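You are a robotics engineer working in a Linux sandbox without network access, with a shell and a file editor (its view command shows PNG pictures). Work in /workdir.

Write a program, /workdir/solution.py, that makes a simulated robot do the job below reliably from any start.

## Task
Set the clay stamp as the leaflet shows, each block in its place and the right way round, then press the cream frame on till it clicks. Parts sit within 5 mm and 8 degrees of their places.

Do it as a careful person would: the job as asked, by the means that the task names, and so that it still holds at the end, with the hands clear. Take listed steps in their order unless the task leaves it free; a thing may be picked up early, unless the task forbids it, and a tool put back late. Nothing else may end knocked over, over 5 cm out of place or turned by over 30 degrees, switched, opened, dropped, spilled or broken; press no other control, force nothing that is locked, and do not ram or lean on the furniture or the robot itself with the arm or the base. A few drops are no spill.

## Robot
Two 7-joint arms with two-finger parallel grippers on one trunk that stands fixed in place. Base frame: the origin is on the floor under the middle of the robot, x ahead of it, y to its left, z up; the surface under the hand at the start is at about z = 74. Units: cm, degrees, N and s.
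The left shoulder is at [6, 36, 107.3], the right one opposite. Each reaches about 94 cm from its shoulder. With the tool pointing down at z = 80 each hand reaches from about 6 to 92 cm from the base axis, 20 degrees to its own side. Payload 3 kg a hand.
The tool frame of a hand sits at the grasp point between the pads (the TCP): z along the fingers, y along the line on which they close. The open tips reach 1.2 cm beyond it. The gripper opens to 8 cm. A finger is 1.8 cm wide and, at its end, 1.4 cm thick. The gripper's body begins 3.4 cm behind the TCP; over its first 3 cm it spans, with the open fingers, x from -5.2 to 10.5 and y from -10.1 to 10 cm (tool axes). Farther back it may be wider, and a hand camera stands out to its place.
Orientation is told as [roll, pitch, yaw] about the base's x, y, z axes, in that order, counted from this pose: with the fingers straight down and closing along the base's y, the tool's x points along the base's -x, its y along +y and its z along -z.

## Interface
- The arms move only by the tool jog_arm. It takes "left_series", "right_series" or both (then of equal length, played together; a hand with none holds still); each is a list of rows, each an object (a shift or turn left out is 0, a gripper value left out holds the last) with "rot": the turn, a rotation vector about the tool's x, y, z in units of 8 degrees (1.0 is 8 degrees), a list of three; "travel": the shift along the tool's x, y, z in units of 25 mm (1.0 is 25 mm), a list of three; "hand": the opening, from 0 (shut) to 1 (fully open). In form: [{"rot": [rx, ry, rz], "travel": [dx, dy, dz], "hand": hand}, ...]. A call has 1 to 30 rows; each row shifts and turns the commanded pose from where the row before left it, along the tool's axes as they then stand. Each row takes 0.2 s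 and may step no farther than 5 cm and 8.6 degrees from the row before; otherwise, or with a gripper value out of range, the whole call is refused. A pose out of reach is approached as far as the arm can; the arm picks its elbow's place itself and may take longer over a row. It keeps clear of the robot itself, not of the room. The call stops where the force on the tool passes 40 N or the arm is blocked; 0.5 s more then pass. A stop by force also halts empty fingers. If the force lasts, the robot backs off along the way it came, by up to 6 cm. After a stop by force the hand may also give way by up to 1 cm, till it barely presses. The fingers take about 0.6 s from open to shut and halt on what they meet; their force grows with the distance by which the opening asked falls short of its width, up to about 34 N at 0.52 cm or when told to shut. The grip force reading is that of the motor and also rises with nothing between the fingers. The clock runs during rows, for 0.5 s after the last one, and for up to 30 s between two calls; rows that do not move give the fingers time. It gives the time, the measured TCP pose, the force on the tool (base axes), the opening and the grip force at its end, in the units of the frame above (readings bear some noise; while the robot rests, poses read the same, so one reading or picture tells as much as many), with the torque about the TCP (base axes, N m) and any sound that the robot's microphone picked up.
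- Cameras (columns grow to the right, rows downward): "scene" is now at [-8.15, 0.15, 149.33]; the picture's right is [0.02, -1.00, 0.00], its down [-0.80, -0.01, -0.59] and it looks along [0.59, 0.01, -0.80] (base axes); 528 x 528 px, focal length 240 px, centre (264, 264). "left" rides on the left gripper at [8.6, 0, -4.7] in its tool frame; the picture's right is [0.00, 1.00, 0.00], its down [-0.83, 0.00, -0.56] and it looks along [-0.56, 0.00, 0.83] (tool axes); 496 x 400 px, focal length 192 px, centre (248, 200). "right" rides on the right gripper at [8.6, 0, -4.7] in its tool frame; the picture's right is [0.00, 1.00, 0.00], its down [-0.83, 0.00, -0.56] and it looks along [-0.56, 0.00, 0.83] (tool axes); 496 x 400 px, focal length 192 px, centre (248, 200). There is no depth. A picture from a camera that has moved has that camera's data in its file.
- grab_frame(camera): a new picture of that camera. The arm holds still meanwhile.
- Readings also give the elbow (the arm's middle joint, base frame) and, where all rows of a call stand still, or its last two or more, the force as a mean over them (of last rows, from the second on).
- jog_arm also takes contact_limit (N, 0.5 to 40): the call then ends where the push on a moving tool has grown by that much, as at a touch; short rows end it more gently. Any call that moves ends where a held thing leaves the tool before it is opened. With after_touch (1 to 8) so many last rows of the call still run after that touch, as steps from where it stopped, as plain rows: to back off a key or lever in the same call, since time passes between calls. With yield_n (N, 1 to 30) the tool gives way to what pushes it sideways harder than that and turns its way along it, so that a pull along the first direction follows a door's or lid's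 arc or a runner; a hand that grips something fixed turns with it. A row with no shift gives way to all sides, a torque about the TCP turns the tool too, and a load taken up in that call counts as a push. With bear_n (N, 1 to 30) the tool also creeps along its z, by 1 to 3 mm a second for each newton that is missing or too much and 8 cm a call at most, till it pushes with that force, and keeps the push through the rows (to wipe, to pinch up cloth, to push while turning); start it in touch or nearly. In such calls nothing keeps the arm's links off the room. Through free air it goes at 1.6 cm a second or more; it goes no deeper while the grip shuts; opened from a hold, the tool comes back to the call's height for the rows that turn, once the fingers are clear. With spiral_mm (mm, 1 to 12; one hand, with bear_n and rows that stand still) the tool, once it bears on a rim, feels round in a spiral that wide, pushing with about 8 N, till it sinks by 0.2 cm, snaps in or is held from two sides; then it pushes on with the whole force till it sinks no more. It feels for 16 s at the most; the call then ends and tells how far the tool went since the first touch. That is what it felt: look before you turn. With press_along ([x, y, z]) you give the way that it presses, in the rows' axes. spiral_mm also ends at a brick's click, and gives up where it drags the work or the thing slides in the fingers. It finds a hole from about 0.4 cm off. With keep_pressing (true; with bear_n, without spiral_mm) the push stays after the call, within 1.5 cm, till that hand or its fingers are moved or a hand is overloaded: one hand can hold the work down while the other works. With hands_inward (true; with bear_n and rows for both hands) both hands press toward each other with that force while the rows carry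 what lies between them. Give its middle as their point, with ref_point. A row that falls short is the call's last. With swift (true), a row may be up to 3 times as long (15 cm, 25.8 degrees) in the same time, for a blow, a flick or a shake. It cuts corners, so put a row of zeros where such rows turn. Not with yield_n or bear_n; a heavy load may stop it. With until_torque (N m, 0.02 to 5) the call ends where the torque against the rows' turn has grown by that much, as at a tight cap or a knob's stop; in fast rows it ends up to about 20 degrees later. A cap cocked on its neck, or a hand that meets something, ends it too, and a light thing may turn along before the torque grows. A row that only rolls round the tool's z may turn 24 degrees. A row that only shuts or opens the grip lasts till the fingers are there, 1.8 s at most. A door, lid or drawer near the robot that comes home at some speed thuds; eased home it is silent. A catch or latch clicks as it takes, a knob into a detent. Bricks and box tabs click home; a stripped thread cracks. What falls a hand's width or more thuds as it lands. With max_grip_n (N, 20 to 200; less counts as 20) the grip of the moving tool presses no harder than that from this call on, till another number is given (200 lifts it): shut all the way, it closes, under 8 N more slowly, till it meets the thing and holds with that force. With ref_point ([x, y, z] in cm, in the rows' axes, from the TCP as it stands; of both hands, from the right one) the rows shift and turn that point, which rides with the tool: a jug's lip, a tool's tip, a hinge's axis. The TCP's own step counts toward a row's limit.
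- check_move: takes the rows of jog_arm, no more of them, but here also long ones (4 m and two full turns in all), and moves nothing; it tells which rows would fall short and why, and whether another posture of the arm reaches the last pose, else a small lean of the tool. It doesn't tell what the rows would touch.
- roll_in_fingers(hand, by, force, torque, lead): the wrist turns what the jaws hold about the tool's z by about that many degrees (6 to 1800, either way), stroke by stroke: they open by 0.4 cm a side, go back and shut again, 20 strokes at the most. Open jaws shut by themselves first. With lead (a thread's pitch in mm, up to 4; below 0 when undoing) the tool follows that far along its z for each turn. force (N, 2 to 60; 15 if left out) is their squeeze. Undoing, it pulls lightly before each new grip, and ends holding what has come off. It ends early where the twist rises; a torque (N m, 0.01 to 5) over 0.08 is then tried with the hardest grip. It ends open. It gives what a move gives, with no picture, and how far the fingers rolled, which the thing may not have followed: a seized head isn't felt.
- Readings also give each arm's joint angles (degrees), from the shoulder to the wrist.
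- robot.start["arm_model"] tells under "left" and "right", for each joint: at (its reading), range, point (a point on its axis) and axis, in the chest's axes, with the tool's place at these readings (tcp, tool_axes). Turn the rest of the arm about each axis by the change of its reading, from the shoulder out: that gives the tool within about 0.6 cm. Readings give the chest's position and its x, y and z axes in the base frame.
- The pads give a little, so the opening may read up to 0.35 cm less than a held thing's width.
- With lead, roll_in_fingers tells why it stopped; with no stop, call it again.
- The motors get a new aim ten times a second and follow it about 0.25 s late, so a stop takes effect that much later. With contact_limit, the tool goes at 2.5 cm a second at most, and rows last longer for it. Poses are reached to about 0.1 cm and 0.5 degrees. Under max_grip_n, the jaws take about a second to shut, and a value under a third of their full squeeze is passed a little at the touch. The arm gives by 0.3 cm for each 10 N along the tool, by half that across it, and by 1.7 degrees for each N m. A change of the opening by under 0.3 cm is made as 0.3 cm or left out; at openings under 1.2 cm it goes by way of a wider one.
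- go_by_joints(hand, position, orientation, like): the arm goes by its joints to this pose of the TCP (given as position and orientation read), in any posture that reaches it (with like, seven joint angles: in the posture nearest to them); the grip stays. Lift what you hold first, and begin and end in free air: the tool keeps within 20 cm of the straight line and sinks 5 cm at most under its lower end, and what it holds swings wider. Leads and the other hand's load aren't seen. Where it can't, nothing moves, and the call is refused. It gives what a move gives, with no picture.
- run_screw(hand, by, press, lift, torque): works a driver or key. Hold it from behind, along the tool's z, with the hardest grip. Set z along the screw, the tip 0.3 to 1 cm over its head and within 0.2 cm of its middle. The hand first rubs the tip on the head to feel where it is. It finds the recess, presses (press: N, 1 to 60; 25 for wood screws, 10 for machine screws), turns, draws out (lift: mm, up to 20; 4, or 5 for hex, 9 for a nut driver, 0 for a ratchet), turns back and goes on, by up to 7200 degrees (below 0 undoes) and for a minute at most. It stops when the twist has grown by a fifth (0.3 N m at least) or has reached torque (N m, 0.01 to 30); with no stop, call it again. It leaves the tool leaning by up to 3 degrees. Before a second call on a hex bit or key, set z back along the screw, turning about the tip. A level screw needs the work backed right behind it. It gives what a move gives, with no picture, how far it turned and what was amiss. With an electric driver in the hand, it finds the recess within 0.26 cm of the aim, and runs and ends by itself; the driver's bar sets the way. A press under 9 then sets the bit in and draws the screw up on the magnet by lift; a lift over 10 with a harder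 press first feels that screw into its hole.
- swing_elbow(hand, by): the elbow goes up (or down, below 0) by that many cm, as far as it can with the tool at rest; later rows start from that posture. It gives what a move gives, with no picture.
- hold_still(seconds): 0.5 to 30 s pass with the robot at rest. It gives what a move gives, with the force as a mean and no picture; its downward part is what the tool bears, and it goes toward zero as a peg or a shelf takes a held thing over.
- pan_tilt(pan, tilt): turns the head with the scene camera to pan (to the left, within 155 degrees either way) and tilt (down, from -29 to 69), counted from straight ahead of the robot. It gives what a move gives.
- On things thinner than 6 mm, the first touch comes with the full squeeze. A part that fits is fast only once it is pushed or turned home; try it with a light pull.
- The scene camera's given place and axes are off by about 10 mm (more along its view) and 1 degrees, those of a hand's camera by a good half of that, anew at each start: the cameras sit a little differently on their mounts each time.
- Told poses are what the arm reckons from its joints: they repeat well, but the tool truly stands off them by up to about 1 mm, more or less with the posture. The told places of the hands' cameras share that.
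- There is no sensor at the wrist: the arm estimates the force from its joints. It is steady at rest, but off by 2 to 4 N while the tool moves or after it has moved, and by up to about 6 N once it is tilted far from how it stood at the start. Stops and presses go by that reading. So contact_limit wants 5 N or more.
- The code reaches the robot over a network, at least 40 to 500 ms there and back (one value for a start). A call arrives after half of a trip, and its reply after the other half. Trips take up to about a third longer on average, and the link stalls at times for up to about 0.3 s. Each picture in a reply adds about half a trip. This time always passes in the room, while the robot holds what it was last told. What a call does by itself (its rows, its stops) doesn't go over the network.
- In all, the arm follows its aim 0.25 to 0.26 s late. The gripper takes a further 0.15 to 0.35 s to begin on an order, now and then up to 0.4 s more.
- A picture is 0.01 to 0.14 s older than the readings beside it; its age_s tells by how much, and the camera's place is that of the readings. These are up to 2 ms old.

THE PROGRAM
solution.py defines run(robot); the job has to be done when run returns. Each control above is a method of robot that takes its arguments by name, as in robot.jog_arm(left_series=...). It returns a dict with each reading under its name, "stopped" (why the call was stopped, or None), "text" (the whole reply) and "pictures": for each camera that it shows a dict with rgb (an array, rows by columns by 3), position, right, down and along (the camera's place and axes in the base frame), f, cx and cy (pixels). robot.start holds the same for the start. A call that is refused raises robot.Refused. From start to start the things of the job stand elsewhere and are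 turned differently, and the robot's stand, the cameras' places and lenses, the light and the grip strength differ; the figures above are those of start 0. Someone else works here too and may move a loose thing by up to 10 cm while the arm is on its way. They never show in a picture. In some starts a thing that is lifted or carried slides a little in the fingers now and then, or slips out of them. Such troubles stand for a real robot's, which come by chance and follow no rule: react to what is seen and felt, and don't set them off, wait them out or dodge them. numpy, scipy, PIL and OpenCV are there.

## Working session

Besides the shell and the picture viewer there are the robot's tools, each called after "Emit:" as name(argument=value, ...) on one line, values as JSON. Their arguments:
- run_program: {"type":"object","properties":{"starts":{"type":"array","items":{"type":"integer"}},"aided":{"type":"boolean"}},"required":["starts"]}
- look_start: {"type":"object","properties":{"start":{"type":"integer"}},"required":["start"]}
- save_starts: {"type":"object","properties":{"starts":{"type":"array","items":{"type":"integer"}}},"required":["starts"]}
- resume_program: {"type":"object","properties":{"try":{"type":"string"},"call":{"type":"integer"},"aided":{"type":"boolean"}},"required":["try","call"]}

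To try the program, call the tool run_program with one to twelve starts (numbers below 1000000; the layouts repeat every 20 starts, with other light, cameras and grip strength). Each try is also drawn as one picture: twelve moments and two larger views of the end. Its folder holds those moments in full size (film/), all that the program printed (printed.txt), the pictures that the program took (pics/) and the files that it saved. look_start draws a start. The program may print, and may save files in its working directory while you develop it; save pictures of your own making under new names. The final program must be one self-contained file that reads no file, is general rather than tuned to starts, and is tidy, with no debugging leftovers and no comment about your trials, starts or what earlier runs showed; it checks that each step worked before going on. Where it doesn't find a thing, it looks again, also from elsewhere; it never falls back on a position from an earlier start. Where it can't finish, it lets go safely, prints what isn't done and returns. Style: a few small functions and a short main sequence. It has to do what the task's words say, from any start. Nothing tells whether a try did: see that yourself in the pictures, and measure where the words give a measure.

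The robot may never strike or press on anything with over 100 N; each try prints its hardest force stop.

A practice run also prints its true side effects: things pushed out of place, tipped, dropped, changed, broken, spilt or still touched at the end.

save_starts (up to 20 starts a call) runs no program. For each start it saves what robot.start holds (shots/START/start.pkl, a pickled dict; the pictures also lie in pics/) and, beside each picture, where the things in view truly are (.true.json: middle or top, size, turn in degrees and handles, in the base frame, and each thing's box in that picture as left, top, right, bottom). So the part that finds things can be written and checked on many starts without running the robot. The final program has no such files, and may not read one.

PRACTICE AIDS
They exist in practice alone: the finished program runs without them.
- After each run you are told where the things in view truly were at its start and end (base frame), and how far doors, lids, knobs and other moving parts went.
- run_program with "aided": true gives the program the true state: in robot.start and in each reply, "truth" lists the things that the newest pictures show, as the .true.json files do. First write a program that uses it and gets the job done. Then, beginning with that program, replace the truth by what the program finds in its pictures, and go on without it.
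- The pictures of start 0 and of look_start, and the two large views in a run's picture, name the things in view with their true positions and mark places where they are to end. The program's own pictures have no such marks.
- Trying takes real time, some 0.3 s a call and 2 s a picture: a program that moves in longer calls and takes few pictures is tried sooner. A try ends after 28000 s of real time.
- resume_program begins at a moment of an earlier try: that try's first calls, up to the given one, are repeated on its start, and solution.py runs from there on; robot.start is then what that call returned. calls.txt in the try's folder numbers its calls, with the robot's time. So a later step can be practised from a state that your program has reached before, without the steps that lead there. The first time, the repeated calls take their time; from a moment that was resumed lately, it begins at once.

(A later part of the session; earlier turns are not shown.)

Emit:
run_program(starts=[8000,8021,8042,8063,8084,8105,8126,8147,8168,8189], aided=false)

```text
start 8000: the program ran to its end; ended at 462 s after 252 calls; force stops 0; side effects: none; picture: runs/047_start8000/film.png
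truly, at the start (base frame, cm): steel stamp bed middle [50.1, -12.9, 75.6], turned -161.0 degrees; star block middle [61.3, 2.9, 75.6], turned -64.0 degrees; letter block middle [74.5, -45.2, 75.6], turned -86.0 degrees; letter block middle [67.9, 0.1, 75.6], turned -34.0 degrees; letter block middle [69.7, -40.0, 75.6], turned 155.0 degrees; letter block middle [84.3, 10.0, 75.6], turned 55.0 degrees; letter block middle [68.1, -24.9, 75.6], turned -99.0 degrees; letter block middle [57.3, -1.2, 75.6], turned -79.0 degrees; letter block middle [75.4, -24.3, 75.6], turned 175.0 degrees; letter block middle [66.7, 25.9, 75.6], turned 10.0 degrees; star block middle [50.9, -28.1, 75.6], turned 94.0 degrees; keeper frame middle [77.6, -6.4, 75.8], turned 80.0 degrees
truly, at the end (base frame, cm): steel stamp bed middle [50.1, -12.9, 75.6], turned -161.0 degrees; star block middle [42.5, -15.6, 76.8], turned -161.0 degrees; letter block middle [44.1, -15.0, 76.8], turned -161.0 degrees; letter block middle [45.8, -14.5, 76.8], turned -161.0 degrees; letter block middle [47.4, -13.9, 76.8], turned -161.0 degrees; letter block middle [49.1, -13.3, 76.8], turned -161.0 degrees; letter block middle [51.0, -12.7, 76.8], turned -161.0 degrees; letter block middle [52.9, -12.0, 76.8], turned -161.0 degrees; letter block middle [54.5, -11.4, 76.8], turned -161.0 degrees; letter block middle [56.2, -10.8, 76.8], turned 19.0 degrees; star block middle [57.9, -10.3, 76.8], turned 19.0 degrees; keeper frame middle [50.1, -12.9, 76.7], turned 19.0 degrees; small clay petal middle [72.8, 57.8, 77.5], turned -90.0 degrees
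Looking afresh: stopped in row 4 (right hand): the held thing left the tool; the commanded pose is now the measured one
Looking afresh: stopped in row 6 (right hand): the held thing left the tool; the commanded pose is now the measured one

start 8021: the program ran to its end; ended at 454 s after 202 calls; force stops 0; side effects: none; picture: runs/047_start8021/film.png
truly, at the start (base frame, cm): steel stamp bed middle [61.7, -4.9, 75.6], turned -126.0 degrees; star block middle [71.6, 12.3, 75.6], turned 40.0 degrees; letter block middle [68.5, -27.1, 75.6], turned -135.0 degrees; letter block middle [57.1, 14.7, 75.6], turned -123.0 degrees; letter block middle [71.6, -38.0, 75.6], turned 0.0 degrees; letter block middle [87.5, 11.8, 75.6], turned 23.0 degrees; letter block middle [63.0, -25.0, 75.6], turned -101.0 degrees; letter block middle [57.1, 8.9, 75.6], turned -88.0 degrees; letter block middle [68.6, -19.4, 75.6], turned 77.0 degrees; letter block middle [71.8, 28.8, 75.6], turned -117.0 degrees; star block middle [50.9, -29.9, 75.6], turned 106.0 degrees; keeper frame middle [77.5, -8.8, 75.8], turned -95.0 degrees; frame rest middle [77.5, -8.8, 74.6], turned -95.0 degrees; stamp leaflet middle [96.7, -17.4, 87.3], turned -101.0 degrees; small clay petal middle [72.8, 62.8, 77.5], turned -90.0 degrees
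truly, at the end (base frame, cm): steel stamp bed middle [61.7, -4.9, 75.6], turned -126.0 degrees; star block middle [56.9, -11.5, 76.8], turned -126.0 degrees; letter block middle [58.0, -10.1, 76.8], turned -126.0 degrees; letter block middle [59.0, -8.7, 76.8], turned -126.0 degrees; letter block middle [60.0, -7.3, 76.8], turned -126.0 degrees; letter block middle [61.1, -5.8, 76.8], turned -126.0 degrees; letter block middle [62.2, -4.2, 76.8], turned -126.0 degrees; letter block middle [63.4, -2.6, 76.8], turned -126.0 degrees; letter block middle [64.4, -1.2, 76.8], turned -126.0 degrees; letter block middle [65.4, 0.3, 76.8], turned 54.0 degrees; star block middle [66.5, 1.7, 76.8], turned 54.0 degrees; keeper frame middle [61.7, -4.9, 76.7], turned -126.0 degrees

start 8042: the program ran to its end; ended at 445 s after 198 calls; force stops 0; side effects: none; picture: runs/047_start8042/film.png
truly, at the start (base frame, cm): steel stamp bed middle [40.9, 5.3, 75.6], turned 60.0 degrees; star block middle [52.9, 30.4, 75.6], turned -90.0 degrees; letter block middle [47.0, -32.4, 75.6], turned -94.0 degrees; letter block middle [43.9, 21.6, 75.6], turned 100.0 degrees; letter block middle [78.7, -26.4, 75.6], turned 92.0 degrees; letter block middle [45.6, 29.7, 75.6], turned -47.0 degrees; letter block middle [41.4, -10.2, 75.6], turned -131.0 degrees; letter block middle [66.7, 13.7, 75.6], turned -70.0 degrees; letter block middle [62.0, -28.4, 75.6], turned 157.0 degrees; letter block middle [53.6, 37.9, 75.6], turned -55.0 degrees; star block middle [41.9, -30.9, 75.6], turned 168.0 degrees; keeper frame middle [71.3, -3.8, 75.7], turned 98.0 degrees; frame rest middle [68.0, -1.0, 74.6], turned -90.0 degrees
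truly, at the end (base frame, cm): steel stamp bed middle [40.9, 5.3, 75.6], turned 60.0 degrees; star block middle [44.9, 12.2, 76.8], turned -120.0 degrees; letter block middle [44.0, 10.7, 76.8], turned 60.0 degrees; letter block middle [43.1, 9.2, 76.8], turned 60.0 degrees; letter block middle [42.3, 7.6, 76.8], turned 60.0 degrees; letter block middle [41.4, 6.1, 76.8], turned 60.0 degrees; letter block middle [40.4, 4.3, 76.8], turned 60.0 degrees; letter block middle [39.5, 2.8, 76.8], turned -120.0 degrees; letter block middle [38.6, 1.3, 76.8], turned 60.0 degrees; letter block middle [37.7, -0.2, 76.8], turned -120.0 degrees; star block middle [36.9, -1.8, 76.8], turned -120.0 degrees; keeper frame middle [40.9, 5.3, 76.7], turned 60.0 degrees; spacer tube middle [51.5, -80.8, 81.5], turned -90.0 degrees

start 8063: the program ran to its end; ended at 391 s after 200 calls; force stops 0; side effects: none; picture: runs/047_start8063/film.png
truly, at the start (base frame, cm): steel stamp bed middle [60.7, -5.7, 75.6], turned -161.0 degrees; star block middle [68.3, 15.4, 75.6], turned 33.0 degrees; letter block middle [66.6, -33.7, 75.6], turned -3.0 degrees; letter block middle [60.0, 13.7, 75.6], turned 58.0 degrees; letter block middle [77.8, -32.0, 75.6], turned -90.0 degrees; letter block middle [82.4, 26.9, 75.6], turned 49.0 degrees; letter block middle [71.2, -16.8, 75.6], turned -77.0 degrees; letter block middle [76.5, 11.6, 75.6], turned 95.0 degrees; letter block middle [72.3, -27.3, 75.6], turned 176.0 degrees; letter block middle [66.6, 30.6, 75.6], turned -100.0 degrees; star block middle [53.6, -26.6, 75.6], turned -113.0 degrees; keeper frame middle [77.7, -3.3, 75.8], turned -91.0 degrees; frame rest middle [77.7, -3.3, 74.6], turned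 -91.0 degrees
truly, at the end (base frame, cm): steel stamp bed middle [60.6, -5.7, 75.6], turned -161.0 degrees; star block middle [52.9, -8.3, 76.8], turned 19.0 degrees; letter block middle [54.6, -7.8, 76.8], turned -161.0 degrees; letter block middle [56.3, -7.2, 76.8], turned -161.0 degrees; letter block middle [57.9, -6.6, 76.8], turned -161.0 degrees; letter block middle [59.6, -6.1, 76.8], turned -162.0 degrees; letter block middle [61.5, -5.4, 76.8], turned -161.0 degrees; letter block middle [63.3, -4.8, 76.8], turned 19.0 degrees; letter block middle [64.9, -4.2, 76.8], turned -161.0 degrees; letter block middle [66.6, -3.7, 76.8], turned -161.0 degrees; star block middle [68.3, -3.1, 76.8], turned -161.0 degrees; keeper frame middle [60.6, -5.7, 76.7], turned -161.0 degrees

start 8084: the program ran to its end; ended at 384 s after 218 calls; force stops 0; side effects: none; picture: runs/047_start8084/film.png
truly, at the start (base frame, cm): steel stamp bed middle [40.1, 12.2, 75.6], turned -154.0 degrees; star block middle [63.3, 31.9, 75.6], turned 131.0 degrees; letter block middle [53.3, -9.7, 75.6], turned -147.0 degrees; letter block middle [44.9, 32.6, 75.6], turned 99.0 degrees; letter block middle [75.2, -10.1, 75.6], turned -55.0 degrees; letter block middle [53.4, 36.7, 75.6], turned -55.0 degrees; letter block middle [73.3, 2.2, 75.6], turned -132.0 degrees; letter block middle [52.2, 25.5, 75.6], turned -176.0 degrees; letter block middle [63.0, -15.7, 75.6], turned 162.0 degrees; letter block middle [47.9, 37.4, 75.6], turned 136.0 degrees; star block middle [67.9, -21.2, 75.6], turned 87.0 degrees; keeper frame middle [67.0, 15.8, 75.8], turned -92.0 degrees; frame rest middle [67.0, 15.8, 74.6], turned -92.0 degrees
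truly, at the end (base frame, cm): steel stamp bed middle [40.1, 12.2, 75.6], turned -154.0 degrees; star block middle [47.4, 15.8, 76.8], turned 26.0 degrees; letter block middle [34.4, 9.4, 76.8], turned -154.0 degrees; letter block middle [35.9, 10.1, 76.8], turned -154.0 degrees; letter block middle [37.5, 10.9, 76.8], turned -154.0 degrees; letter block middle [39.1, 11.7, 76.8], turned -154.0 degrees; letter block middle [40.9, 12.6, 76.8], turned -154.0 degrees; letter block middle [42.7, 13.5, 76.8], turned -154.0 degrees; letter block middle [44.2, 14.3, 76.8], turned -154.0 degrees; letter block middle [45.8, 15.1, 76.8], turned 26.0 degrees; star block middle [32.8, 8.6, 76.8], turned -154.0 degrees; keeper frame middle [40.1, 12.2, 76.7], turned -154.0 degrees; spacer tube middle [56.5, -70.8, 81.5], turned -90.0 degrees; spacer tube middle [66.5, -70.8, 81.5], turned -90.0 degrees
Looking afresh: stopped in row 4 (right hand): the held thing left the tool; the commanded pose is now the measured one

start 8105: the program ran to its end; ended at 464 s after 233 calls; force stops 0; side effects: none; picture: runs/047_start8105/film.png
truly, at the start (base frame, cm): steel stamp bed middle [57.5, -6.7, 75.6], turned 89.0 degrees; star block middle [64.0, 22.3, 75.6], turned -34.0 degrees; letter block middle [67.0, -36.0, 75.6], turned -137.0 degrees; letter block middle [60.4, 16.2, 75.6], turned -5.0 degrees; letter block middle [57.4, -29.7, 75.6], turned -87.0 degrees; letter block middle [76.0, 21.6, 75.6], turned 77.0 degrees; letter block middle [48.8, -12.5, 75.6], turned -87.0 degrees; letter block middle [49.5, 0.6, 75.6], turned 23.0 degrees; letter block middle [52.4, -22.3, 75.6], turned 149.0 degrees; letter block middle [47.7, 31.8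, 75.6], turned -62.0 degrees; star block middle [47.1, -32.7, 75.6], turned -156.0 degrees; keeper frame middle [72.0, -6.2, 75.8], turned -82.0 degrees; frame rest middle [72.0, -6.2, 74.6], turned -82.0 degrees; small clay petal middle [62.8, 62.8, 77.5], turned -90.0 degrees; stamp leaflet middle [90.2, -2.4, 87.3], turned -89.0 degrees; clay candle seat middle [69.7, 60.2, 76.1], turned -90.0 degrees
truly, at the end (base frame, cm): steel stamp bed middle [57.5, -6.7, 75.6], turned 89.0 degrees; star block middle [57.7, 1.4, 76.8], turned -92.0 degrees; letter block middle [57.7, -0.4, 76.8], turned 88.0 degrees; letter block middle [57.6, -2.1, 76.8], turned 88.0 degrees; letter block middle [57.6, -3.9, 76.8], turned 88.0 degrees; letter block middle [57.5, -5.7, 76.8], turned 88.0 degrees; letter block middle [57.5, -7.4, 76.8], turned 88.0 degrees; letter block middle [57.4, -9.5, 76.8], turned 89.0 degrees; letter block middle [57.4, -11.3, 76.8], turned 88.0 degrees; letter block middle [57.4, -13.1, 76.8], turned -91.0 degrees; star block middle [57.3, -14.8, 76.8], turned -91.0 degrees; keeper frame middle [57.5, -6.7, 76.7], turned -91.0 degrees

start 8126: the program ran to its end; ended at 363 s after 201 calls; force stops 0; side effects: none; picture: runs/047_start8126/film.png
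truly, at the start (base frame, cm): steel stamp bed middle [50.5, -8.9, 75.6], turned 72.0 degrees; star block middle [72.5, 7.6, 75.6], turned 54.0 degrees; letter block middle [47.5, -41.5, 75.6], turned -54.0 degrees; letter block middle [55.3, 13.0, 75.6], turned 32.0 degrees; letter block middle [68.6, -41.1, 75.6], turned -117.0 degrees; letter block middle [78.2, 11.8, 75.6], turned 122.0 degrees; letter block middle [61.2, -19.3, 75.6], turned -161.0 degrees; letter block middle [68.8, 2.7, 75.6], turned -101.0 degrees; letter block middle [68.3, -34.8, 75.6], turned -149.0 degrees; letter block middle [75.6, 26.6, 75.6], turned 178.0 degrees; star block middle [59.8, -34.6, 75.6], turned -137.0 degrees; keeper frame middle [74.4, -18.2, 75.8], turned -93.0 degrees; frame rest middle [73.2, -17.1, 74.6], turned -64.0 degrees; stamp leaflet middle [96.3, -15.6, 87.3], turned -87.0 degrees
truly, at the end (base frame, cm): steel stamp bed middle [50.5, -8.9, 75.6], turned 72.0 degrees; star block middle [53.1, -1.3, 76.8], turned 72.0 degrees; letter block middle [52.6, -2.9, 76.8], turned 72.0 degrees; letter block middle [52.0, -4.6, 76.8], turned 72.0 degrees; letter block middle [51.4, -6.3, 76.8], turned 72.0 degrees; letter block middle [50.8, -7.9, 76.8], turned 72.0 degrees; letter block middle [50.3, -9.7, 76.8], turned 72.0 degrees; letter block middle [49.6, -11.7, 76.8], turned -108.0 degrees; letter block middle [49.1, -13.4, 76.8], turned 72.0 degrees; letter block middle [48.5, -15.0, 76.8], turned 72.0 degrees; star block middle [48.0, -16.7, 76.8], turned -108.0 degrees; keeper frame middle [50.5, -8.9, 76.7], turned -108.0 degrees

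start 8147: the program ran to its end; ended at 544 s after 277 calls; force stops 0; side effects: none; picture: runs/047_start8147/film.png
truly, at the start (base frame, cm): steel stamp bed middle [60.4, -3.5, 75.6], turned -168.0 degrees; star block middle [73.0, 20.3, 75.6], turned 141.0 degrees; letter block middle [66.8, -40.8, 75.6], turned -33.0 degrees; letter block middle [72.5, 6.9, 75.6], turned 161.0 degrees; letter block middle [67.9, -29.8, 75.6], turned 59.0 degrees; letter block middle [79.5, 29.2, 75.6], turned 88.0 degrees; letter block middle [58.9, -20.3, 75.6], turned -118.0 degrees; letter block middle [64.2, 10.7, 75.6], turned -5.0 degrees; letter block middle [73.0, -15.2, 75.6], turned -151.0 degrees; letter block middle [55.4, 24.9, 75.6], turned -150.0 degrees; star block middle [47.8, -20.4, 75.6], turned -15.0 degrees; keeper frame middle [79.8, 4.6, 75.8], turned -97.0 degrees; frame rest middle [79.8, 4.6, 74.6], turned -97.0 degrees
truly, at the end (base frame, cm): steel stamp bed middle [60.4, -3.5, 75.6], turned -168.0 degrees; star block middle [52.4, -5.2, 76.8], turned -168.0 degrees; letter block middle [54.2, -4.9, 76.8], turned -168.0 degrees; letter block middle [55.9, -4.5, 76.8], turned -168.0 degrees; letter block middle [57.6, -4.1, 76.8], turned -168.0 degrees; letter block middle [59.3, -3.7, 76.8], turned -168.0 degrees; letter block middle [61.4, -3.3, 76.8], turned -167.0 degrees; letter block middle [63.2, -2.9, 76.8], turned 13.0 degrees; letter block middle [64.9, -2.5, 76.8], turned -168.0 degrees; letter block middle [66.6, -2.2, 76.8], turned -168.0 degrees; star block middle [68.4, -1.8, 76.8], turned -168.0 degrees; keeper frame middle [60.4, -3.5, 76.7], turned -168.0 degrees
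Looking afresh: stopped in row 14 (left hand): the held thing left the tool; the commanded pose is now the measured one
Looking afresh: the star left the fingers

start 8168: the program ran to its end; ended at 429 s after 229 calls; force stops 0; side effects: none; picture: runs/047_start8168/film.png
truly, at the start (base frame, cm): steel stamp bed middle [57.3, -8.9, 75.6], turned 11.0 degrees; star block middle [73.8, 13.9, 75.6], turned -77.0 degrees; letter block middle [61.3, -29.4, 75.6], turned -162.0 degrees; letter block middle [65.5, 28.2, 75.6], turned -27.0 degrees; letter block middle [72.1, -28.4, 75.6], turned -64.0 degrees; letter block middle [75.8, 23.6, 75.6], turned 81.0 degrees; letter block middle [65.7, -24.1, 75.6], turned -122.0 degrees; letter block middle [56.9, 11.8, 75.6], turned -174.0 degrees; letter block middle [59.4, -23.9, 75.6], turned -175.0 degrees; letter block middle [70.6, 35.7, 75.6], turned 163.0 degrees; star block middle [60.7, -18.6, 75.6], turned 72.0 degrees; keeper frame middle [81.3, -2.6, 75.8], turned -94.0 degrees; frame rest middle [81.3, -2.6, 74.6], turned -94.0 degrees
truly, at the end (base frame, cm): steel stamp bed middle [57.3, -8.9, 75.6], turned 11.0 degrees; star block middle [49.3, -10.5, 76.8], turned -169.0 degrees; letter block middle [63.5, -7.6, 76.8], turned 11.0 degrees; letter block middle [61.8, -7.9, 76.8], turned 11.0 degrees; letter block middle [60.1, -8.3, 76.8], turned 11.0 degrees; letter block middle [58.4, -8.7, 76.8], turned 11.0 degrees; letter block middle [56.2, -9.1, 76.8], turned 11.0 degrees; letter block middle [54.5, -9.4, 76.8], turned -169.0 degrees; letter block middle [52.7, -9.8, 76.8], turned 11.0 degrees; letter block middle [51.0, -10.1, 76.8], turned -169.0 degrees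; star block middle [65.3, -7.3, 76.8], turned 11.0 degrees; keeper frame middle [57.3, -8.9, 76.7], turned -169.0 degrees
Looking afresh: stopped in row 4 (right hand): the held thing left the tool; the commanded pose is now the measured one

start 8189: the program ran to its end; ended at 440 s after 240 calls; force stops 0; side effects: none; picture: runs/047_start8189/film.png
truly, at the start (base frame, cm): steel stamp bed middle [59.0, 0.8, 75.6], turned 105.0 degrees; star block middle [67.2, 18.6, 75.6], turned -177.0 degrees; letter block middle [47.2, -28.0, 75.6], turned 97.0 degrees; letter block middle [53.2, 25.8, 75.6], turned -37.0 degrees; letter block middle [70.6, -28.1, 75.6], turned -116.0 degrees; letter block middle [55.9, 35.8, 75.6], turned -69.0 degrees; letter block middle [47.9, -5.6, 75.6], turned 42.0 degrees; letter block middle [58.5, 19.4, 75.6], turned -178.0 degrees; letter block middle [67.9, -17.6, 75.6], turned 45.0 degrees; letter block middle [72.5, 42.4, 75.6], turned 17.0 degrees; star block middle [59.8, -22.4, 75.6], turned 162.0 degrees; keeper frame middle [71.9, 0.0, 75.8], turned -92.0 degrees; frame rest middle [71.9, 0.0, 74.6], turned -92.0 degrees; small clay petal middle [67.8, 67.8, 77.5], turned -90.0 degrees; clay candle seat middle [74.7, 65.2, 76.1], turned -90.0 degrees; stamp leaflet middle [95.2, -6.5, 87.3], turned -84.0 degrees
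truly, at the end (base frame, cm): steel stamp bed middle [59.0, 0.8, 75.6], turned 105.0 degrees; star block middle [56.9, 8.7, 76.8], turned 105.0 degrees; letter block middle [57.4, 7.0, 76.8], turned 105.0 degrees; letter block middle [57.8, 5.3, 76.8], turned 105.0 degrees; letter block middle [58.3, 3.6, 76.8], turned 105.0 degrees; letter block middle [58.7, 1.9, 76.8], turned 105.0 degrees; letter block middle [59.2, 0.0, 76.8], turned 105.0 degrees; letter block middle [59.7, -1.7, 76.8], turned 105.0 degrees; letter block middle [60.1, -3.4, 76.8], turned 105.0 degrees; letter block middle [60.6, -5.1, 76.8], turned -75.0 degrees; star block middle [61.0, -6.8, 76.8], turned -75.0 degrees; keeper frame middle [59.0, 0.8, 76.7], turned -75.0 degrees
Looking afresh: stopped in row 4 (right hand): the held thing left the tool; the commanded pose is now the measured one
```

```bash
cd /workdir && ls runs/047_start8000 runs/047_start8000/film | head -40; head -c 1500 runs/047_start8000/calls.txt; for s in 8000 8084 8147 8168 8189; do echo == $s; cat runs/047_start$s/printed.txt; grep -n -i "left the tool" runs/047_start$s/calls.txt | cut -c1-200; done
```

```text
runs/047_start8000:
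calls.txt
film
film.png
pics
printed.txt
solution.py

runs/047_start8000/film:
00_0s.png
01_19s.png
02_61s.png
03_79s.png
04_108s.png
05_140s.png
06_179s.png
07_212s.png
08_266s.png
09_313s.png
10_396s.png
11_462s.png
1 1.4 s jog_arm
2 3.6 s jog_arm
3 3.7 s grab_frame
4 5.2 s jog_arm
5 5.3 s grab_frame
6 7.5 s jog_arm
7 7.6 s grab_frame
8 9.1 s jog_arm
9 9.2 s grab_frame
10 12.7 s jog_arm
11 15.4 s jog_arm
12 15.6 s grab_frame
13 16.9 s jog_arm
14 17.0 s grab_frame
15 19.4 s jog_arm
16 19.5 s grab_frame
17 21.5 s jog_arm
18 21.6 s grab_frame
19 36.4 s jog_arm
20 36.5 s grab_frame
21 38.1 s jog_arm
22 38.2 s grab_frame
23 49.2 s jog_arm
24 49.4 s grab_frame
25 51.3 s jog_arm
26 53.7 s jog_arm
27 54.9 s jog_arm
28 56.4 s jog_arm
29 59.6 s jog_arm
30 59.7 s grab_frame
31 61.1 s jog_arm
32 64.9 s jog_arm
33 67.2 s jog_arm
34 68.4 s jog_arm
35 69.8 s jog_arm
36 72.5 s jog_arm
37 72.6 s grab_frame
38 73.7 s jog_arm
39 76.1 s jog_arm
40 77.3 s jog_arm
41 78.7 s jog_arm
42 81.9 s jog_arm
43 82.0 s grab_frame
44 83.4 s jog_arm
45 87.2 s jog_arm
46 89.7 s jog_arm
47 90.7 s jog_arm
48 92.1 s jog_arm
49 96.2 s jog_arm
50 96.3 s grab_frame
51 98.0 s jog_arm
52 100.4 s jog_arm
53 101.6 s jog_arm
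54 103.3 s jog_arm
55 107.7 s jog_arm
56 110.5 s jog_arm
57 110.6 s grab_frame
58 112.8 s jog_arm
59 112.9 s grab_frame
60 114.4 s jog_arm
61 114.5 s grab_frame
62 116.5 s jog_arm
63 116.6 s grab_frame
64 119.0 s jog_arm
65 121.1 s jog_arm
66 121.2 s grab_frame
67 122.5 s jog_arm
68 122.6 s grab_frame
69 124.1 s jog_arm
70 124.2 s grab_frame
71 125.7 s jog_arm
72 125.8 s grab_frame
73 139.7 s jog_arm
74 139.8 s grab_frame
75 143.5 s jog_arm
76 144.3 s jog_arm
77 146.3 s go_by_joints
78 149.8 s jog_arm
79 150.0 s== 8000
Looking afresh: stopped in row 4 (right hand): the held thing left the tool; the commanded pose is now the measured one
Looking afresh: stopped in row 6 (right hand): the held thing left the tool; the commanded pose is now the measured one
== 8084
Looking afresh: stopped in row 4 (right hand): the held thing left the tool; the commanded pose is now the measured one
== 8147
Looking afresh: stopped in row 14 (left hand): the held thing left the tool; the commanded pose is now the measured one
Looking afresh: the star left the fingers
== 8168
Looking afresh: stopped in row 4 (right hand): the held thing left the tool; the commanded pose is now the measured one
== 8189
Looking afresh: stopped in row 4 (right hand): the held thing left the tool; the commanded pose is now the measured one
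```

View /workdir/runs/047_start8000/film.png

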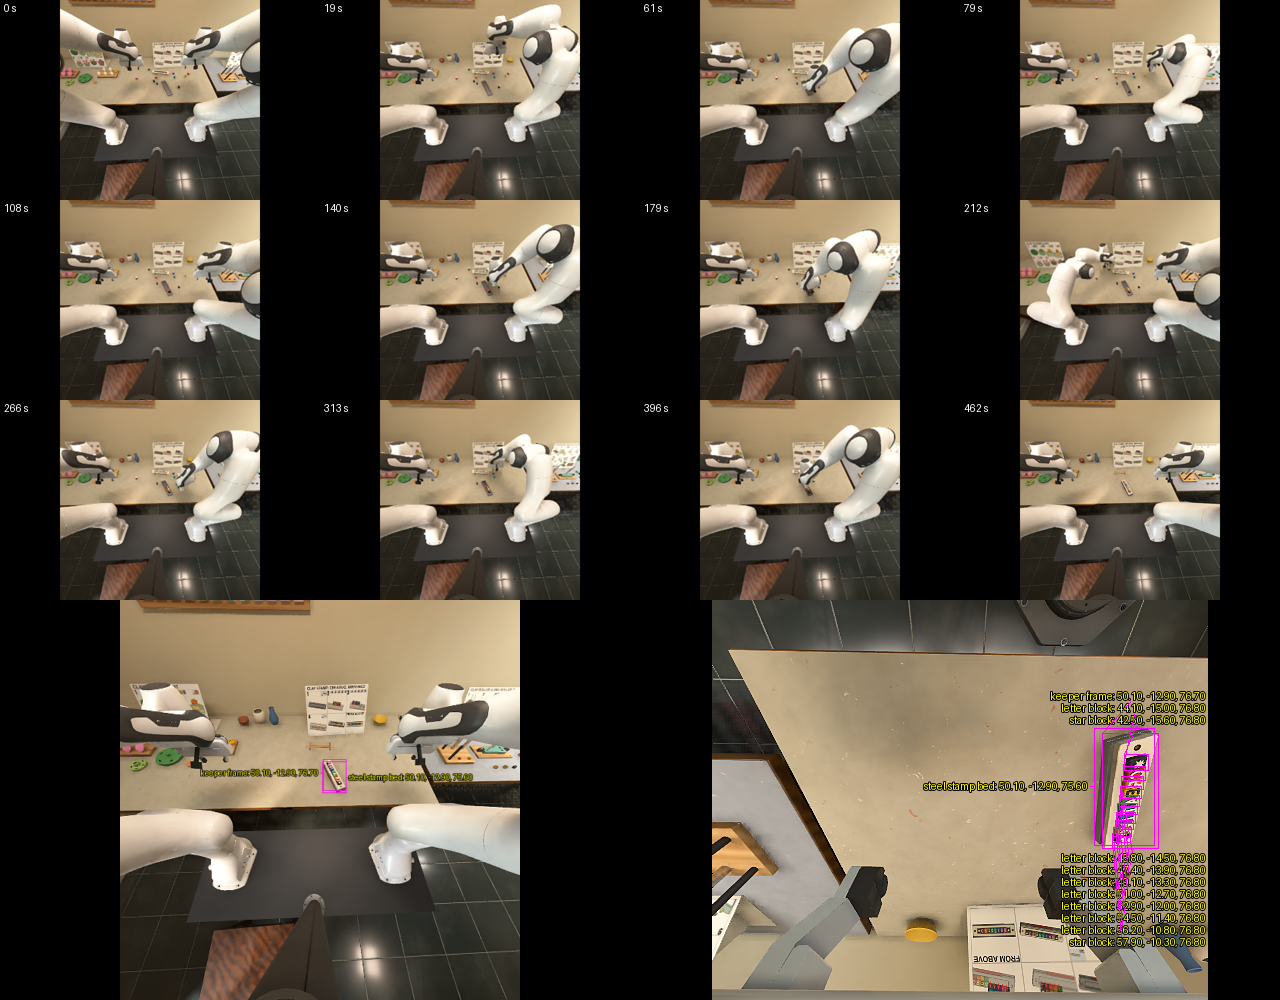

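```bash
cd /workdir && cat > tmp/measure047.py <<'E'
import numpy as np
R={
8000:[(50.1,-12.9,-161),(42.5,-15.6,-161),(44.1,-15.0,-161),(45.8,-14.5,-161),(47.4,-13.9,-161),(49.1,-13.3,-161),(51.0,-12.7,-161),(52.9,-12.0,-161),(54.5,-11.4,-161),(56.2,-10.8,19),(57.9,-10.3,19),(50.1,-12.9,19)],
8021:[(61.7,-4.9,-126),(56.9,-11.5,-126),(58.0,-10.1,-126),(59.0,-8.7,-126),(60.0,-7.3,-126),(61.1,-5.8,-126),(62.2,-4.2,-126),(63.4,-2.6,-126),(64.4,-1.2,-126),(65.4,.3,54),(66.5,1.7,54),(61.7,-4.9,-126)],
8042:[(40.9,5.3,60),(44.9,12.2,-120),(44.0,10.7,60),(43.1,9.2,60),(42.3,7.6,60),(41.4,6.1,60),(40.4,4.3,60),(39.5,2.8,-120),(38.6,1.3,60),(37.7,-.2,-120),(36.9,-1.8,-120),(40.9,5.3,60)],
8063:[(60.6,-5.7,-161),(52.9,-8.3,19),(54.6,-7.8,-161),(56.3,-7.2,-161),(57.9,-6.6,-161),(59.6,-6.1,-162),(61.5,-5.4,-161),(63.3,-4.8,19),(64.9,-4.2,-161),(66.6,-3.7,-161),(68.3,-3.1,-161),(60.6,-5.7,-161)],
8084:[(40.1,12.2,-154),(32.8,8.6,-154),(34.4,9.4,-154),(35.9,10.1,-154),(37.5,10.9,-154),(39.1,11.7,-154),(40.9,12.6,-154),(42.7,13.5,-154),(44.2,14.3,-154),(45.8,15.1,26),(47.4,15.8,26),(40.1,12.2,-154)],
8105:[(57.5,-6.7,89),(57.7,1.4,-92),(57.7,-.4,88),(57.6,-2.1,88),(57.6,-3.9,88),(57.5,-5.7,88),(57.5,-7.4,88),(57.4,-9.5,89),(57.4,-11.3,88),(57.4,-13.1,-91),(57.3,-14.8,-91),(57.5,-6.7,-91)],
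8126:[(50.5,-8.9,72),(53.1,-1.3,72),(52.6,-2.9,72),(52.0,-4.6,72),(51.4,-6.3,72),(50.8,-7.9,72),(50.3,-9.7,72),(49.6,-11.7,-108),(49.1,-13.4,72),(48.5,-15.0,72),(48.0,-16.7,-108),(50.5,-8.9,-108)],
8147:[(60.4,-3.5,-168),(52.4,-5.2,-168),(54.2,-4.9,-168),(55.9,-4.5,-168),(57.6,-4.1,-168),(59.3,-3.7,-168),(61.4,-3.3,-167),(63.2,-2.9,13),(64.9,-2.5,-168),(66.6,-2.2,-168),(68.4,-1.8,-168),(60.4,-3.5,-168)],
8168:[(57.3,-8.9,11),(65.3,-7.3,11),(63.5,-7.6,11),(61.8,-7.9,11),(60.1,-8.3,11),(58.4,-8.7,11),(56.2,-9.1,11),(54.5,-9.4,-169),(52.7,-9.8,11),(51.0,-10.1,-169),(49.3,-10.5,-169),(57.3,-8.9,-169)],
8189:[(59.0,.8,105),(56.9,8.7,105),(57.4,7.0,105),(57.8,5.3,105),(58.3,3.6,105),(58.7,1.9,105),(59.2,0,105),(59.7,-1.7,105),(60.1,-3.4,105),(60.6,-5.1,-75),(61.0,-6.8,-75),(59.0,.8,-75)],
}
names=['*','C','R','E','A','T','I','V','O','*','F']
want=np.r_[(4.5-np.arange(10))*1.8,0]
for s,r in R.items():
    (bx,by,a),*r=r; c,n=np.cos(np.radians(a)),np.sin(np.radians(a)); r=np.array(r)
    x=(r[:,0]-bx)*c+(r[:,1]-by)*n; y=-(r[:,0]-bx)*n+(r[:,1]-by)*c
    da=[(t-a+(90 if k in '*IOF' else 180))%(180 if k in '*IOF' else 360)-(90 if k in '*IOF' else 180) for k,t in zip(names,r[:,2])]
    print(s,'max off mm',round(10*np.hypot(x-want,y).max(),1),'max deg',max(map(abs,da)),np.round(x-want,2))
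E
python tmp/measure047.py; ls runs/047_start8084/pics | head -80 | tr '\n' ' '; grep -n -B6 -A2 . runs/047_start8084/calls.txt | awk '{print}' | head -0; grep -h "left the tool" runs/04[3-6]*/printed.txt | sed 's/: the held.*//' | sort | uniq -c | sort -rn
```

```text
8000 max off mm 2.5 max deg 0.0 [-0.04  0.06  0.09  0.18  0.18 -0.02 -0.24 -0.15 -0.15 -0.12 -0.  ]
8021 max off mm 2.4 max deg 0.0 [ 0.06  0.08  0.16  0.24  0.18  0.04 -0.16 -0.08 -0.08 -0.06 -0.  ]
8042 max off mm 2.3 max deg 0.0 [-0.12 -0.07 -0.02 -0.01  0.04 -0.22 -0.17 -0.11 -0.06 -0.05  0.  ]
8063 max off mm 1.8 max deg 1.0 [ 0.03  0.06  0.05  0.15  0.18 -0.05 -0.15 -0.05 -0.02 -0.03 -0.  ]
8084 max off mm 2.2 max deg 0.0 [ 0.04  0.05  0.2   0.21  0.22  0.01 -0.21 -0.11 -0.09 -0.04 -0.  ]
8105 max off mm 2.0 max deg 1.0 [ 0.   0.   0.1  0.1  0.1  0.2 -0.1 -0.1 -0.1 -0.   0. ]
8126 max off mm 2.4 max deg 0.0 [-0.07  0.06  0.05  0.05  0.14  0.08 -0.24 -0.21 -0.12 -0.09  0.  ]
8147 max off mm 2.2 max deg 1.0 [ 0.08  0.06  0.11  0.16  0.22 -0.12 -0.16 -0.11 -0.03 -0.08 -0.  ]
8168 max off mm 2.2 max deg 0.0 [ 0.06  0.03  0.11  0.16  0.22 -0.22 -0.14 -0.19 -0.11 -0.06  0.  ]
8189 max off mm 2.4 max deg 0.0 [0.07 0.1  0.16 0.19 0.24 0.08 0.1  0.16 0.19 0.24 0.  ]
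000_left.json 000_left.png 000_right.json 000_right.png 000_scene.json 000_scene.png 003_left.json 003_left.png 006_left.json 006_left.png 008_left.json 008_left.png 010_left.json 010_left.png 014_right.json 014_right.png 016_right.json 016_right.png 019_right.json 019_right.png 021_right.json 021_right.png 027_left.json 027_left.png 030_left.json 030_left.png 034_right.json 034_right.png 042_right.json 042_right.png 051_right.json 051_right.png 058_right.json 058_right.png 068_left.json 068_left.png 076_left.json 076_left.png 093_right.json 093_right.png 095_right.json 095_right.png 102_right.json 102_right.png 112_left.json 112_left.png 119_left.json 119_left.png 127_left.json 127_left.png 134_left.json 134_left.png 142_left.json 142_left.png 149_left.json 149_left.png 160_right.json 160_right.png 168_left.json 168_left.png 170_left.json 170_left.png 172_left.json 172_left.png 175_left.json 175_left.png 178_right.json 178_right.png 180_right.json 180_right.png 182_right.json 182_right.png 184_right.json 184_right.png 187_right.json 187_right.png 192_right.json 192_right.png 199_right.json 199_right.png       4 Looking afresh: stopped in row 4 (right hand)
      3 Looking afresh: stopped in row 5 (right hand)
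      2 Looking afresh: stopped in row 7 (right hand)
      2 Looking afresh: stopped in row 4 (left hand)
      1 Looking afresh: stopped in row 7 (left hand)
      1 Looking afresh: stopped in row 5 (left hand)
      1 Looking afresh: stopped in row 12 (left hand)
```

```bash
cd /workdir && python - <<'E'
import glob,re
from PIL import Image, ImageDraw
ds=sorted(glob.glob('runs/047_start*'))
W=Image.new('RGB',(5*397,2*320))
for i,d in enumerate(ds):
    p=sorted(glob.glob(d+'/pics/*.png'))[-1]
    im=Image.open(p).convert('RGB').resize((397,320)); ImageDraw.Draw(im).text((4,4),d[-4:]+' '+p.split('/')[-1],fill='yellow')
    W.paste(im,(i%5*397,i//5*320))
W.save('tmp/last047.png')
ps=['runs/047_start8084/pics/160_right.png','runs/047_start8084/pics/180_right.png','runs/047_start8084/pics/187_right.png','runs/047_start8084/pics/192_right.png']
W=Image.new('RGB',(2*496,2*400))
for i,p in enumerate(ps): W.paste(Image.open(p).convert('RGB'),(i%2*496,i//2*400))
W.save('tmp/slip047.png')
E
sed -n 158,170p runs/047_start8084/calls.txt
```

```text
158 280.2 s jog_arm
159 281.0 s jog_arm
160 282.7 s go_by_joints
161 285.9 s jog_arm
162 285.9 s grab_frame
163 287.7 s jog_arm
164 290.0 s jog_arm
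165 291.2 s jog_arm
166 292.5 s jog_arm
167 295.3 s jog_arm
168 295.3 s grab_frame
169 296.8 s jog_arm
170 300.6 s jog_arm
```

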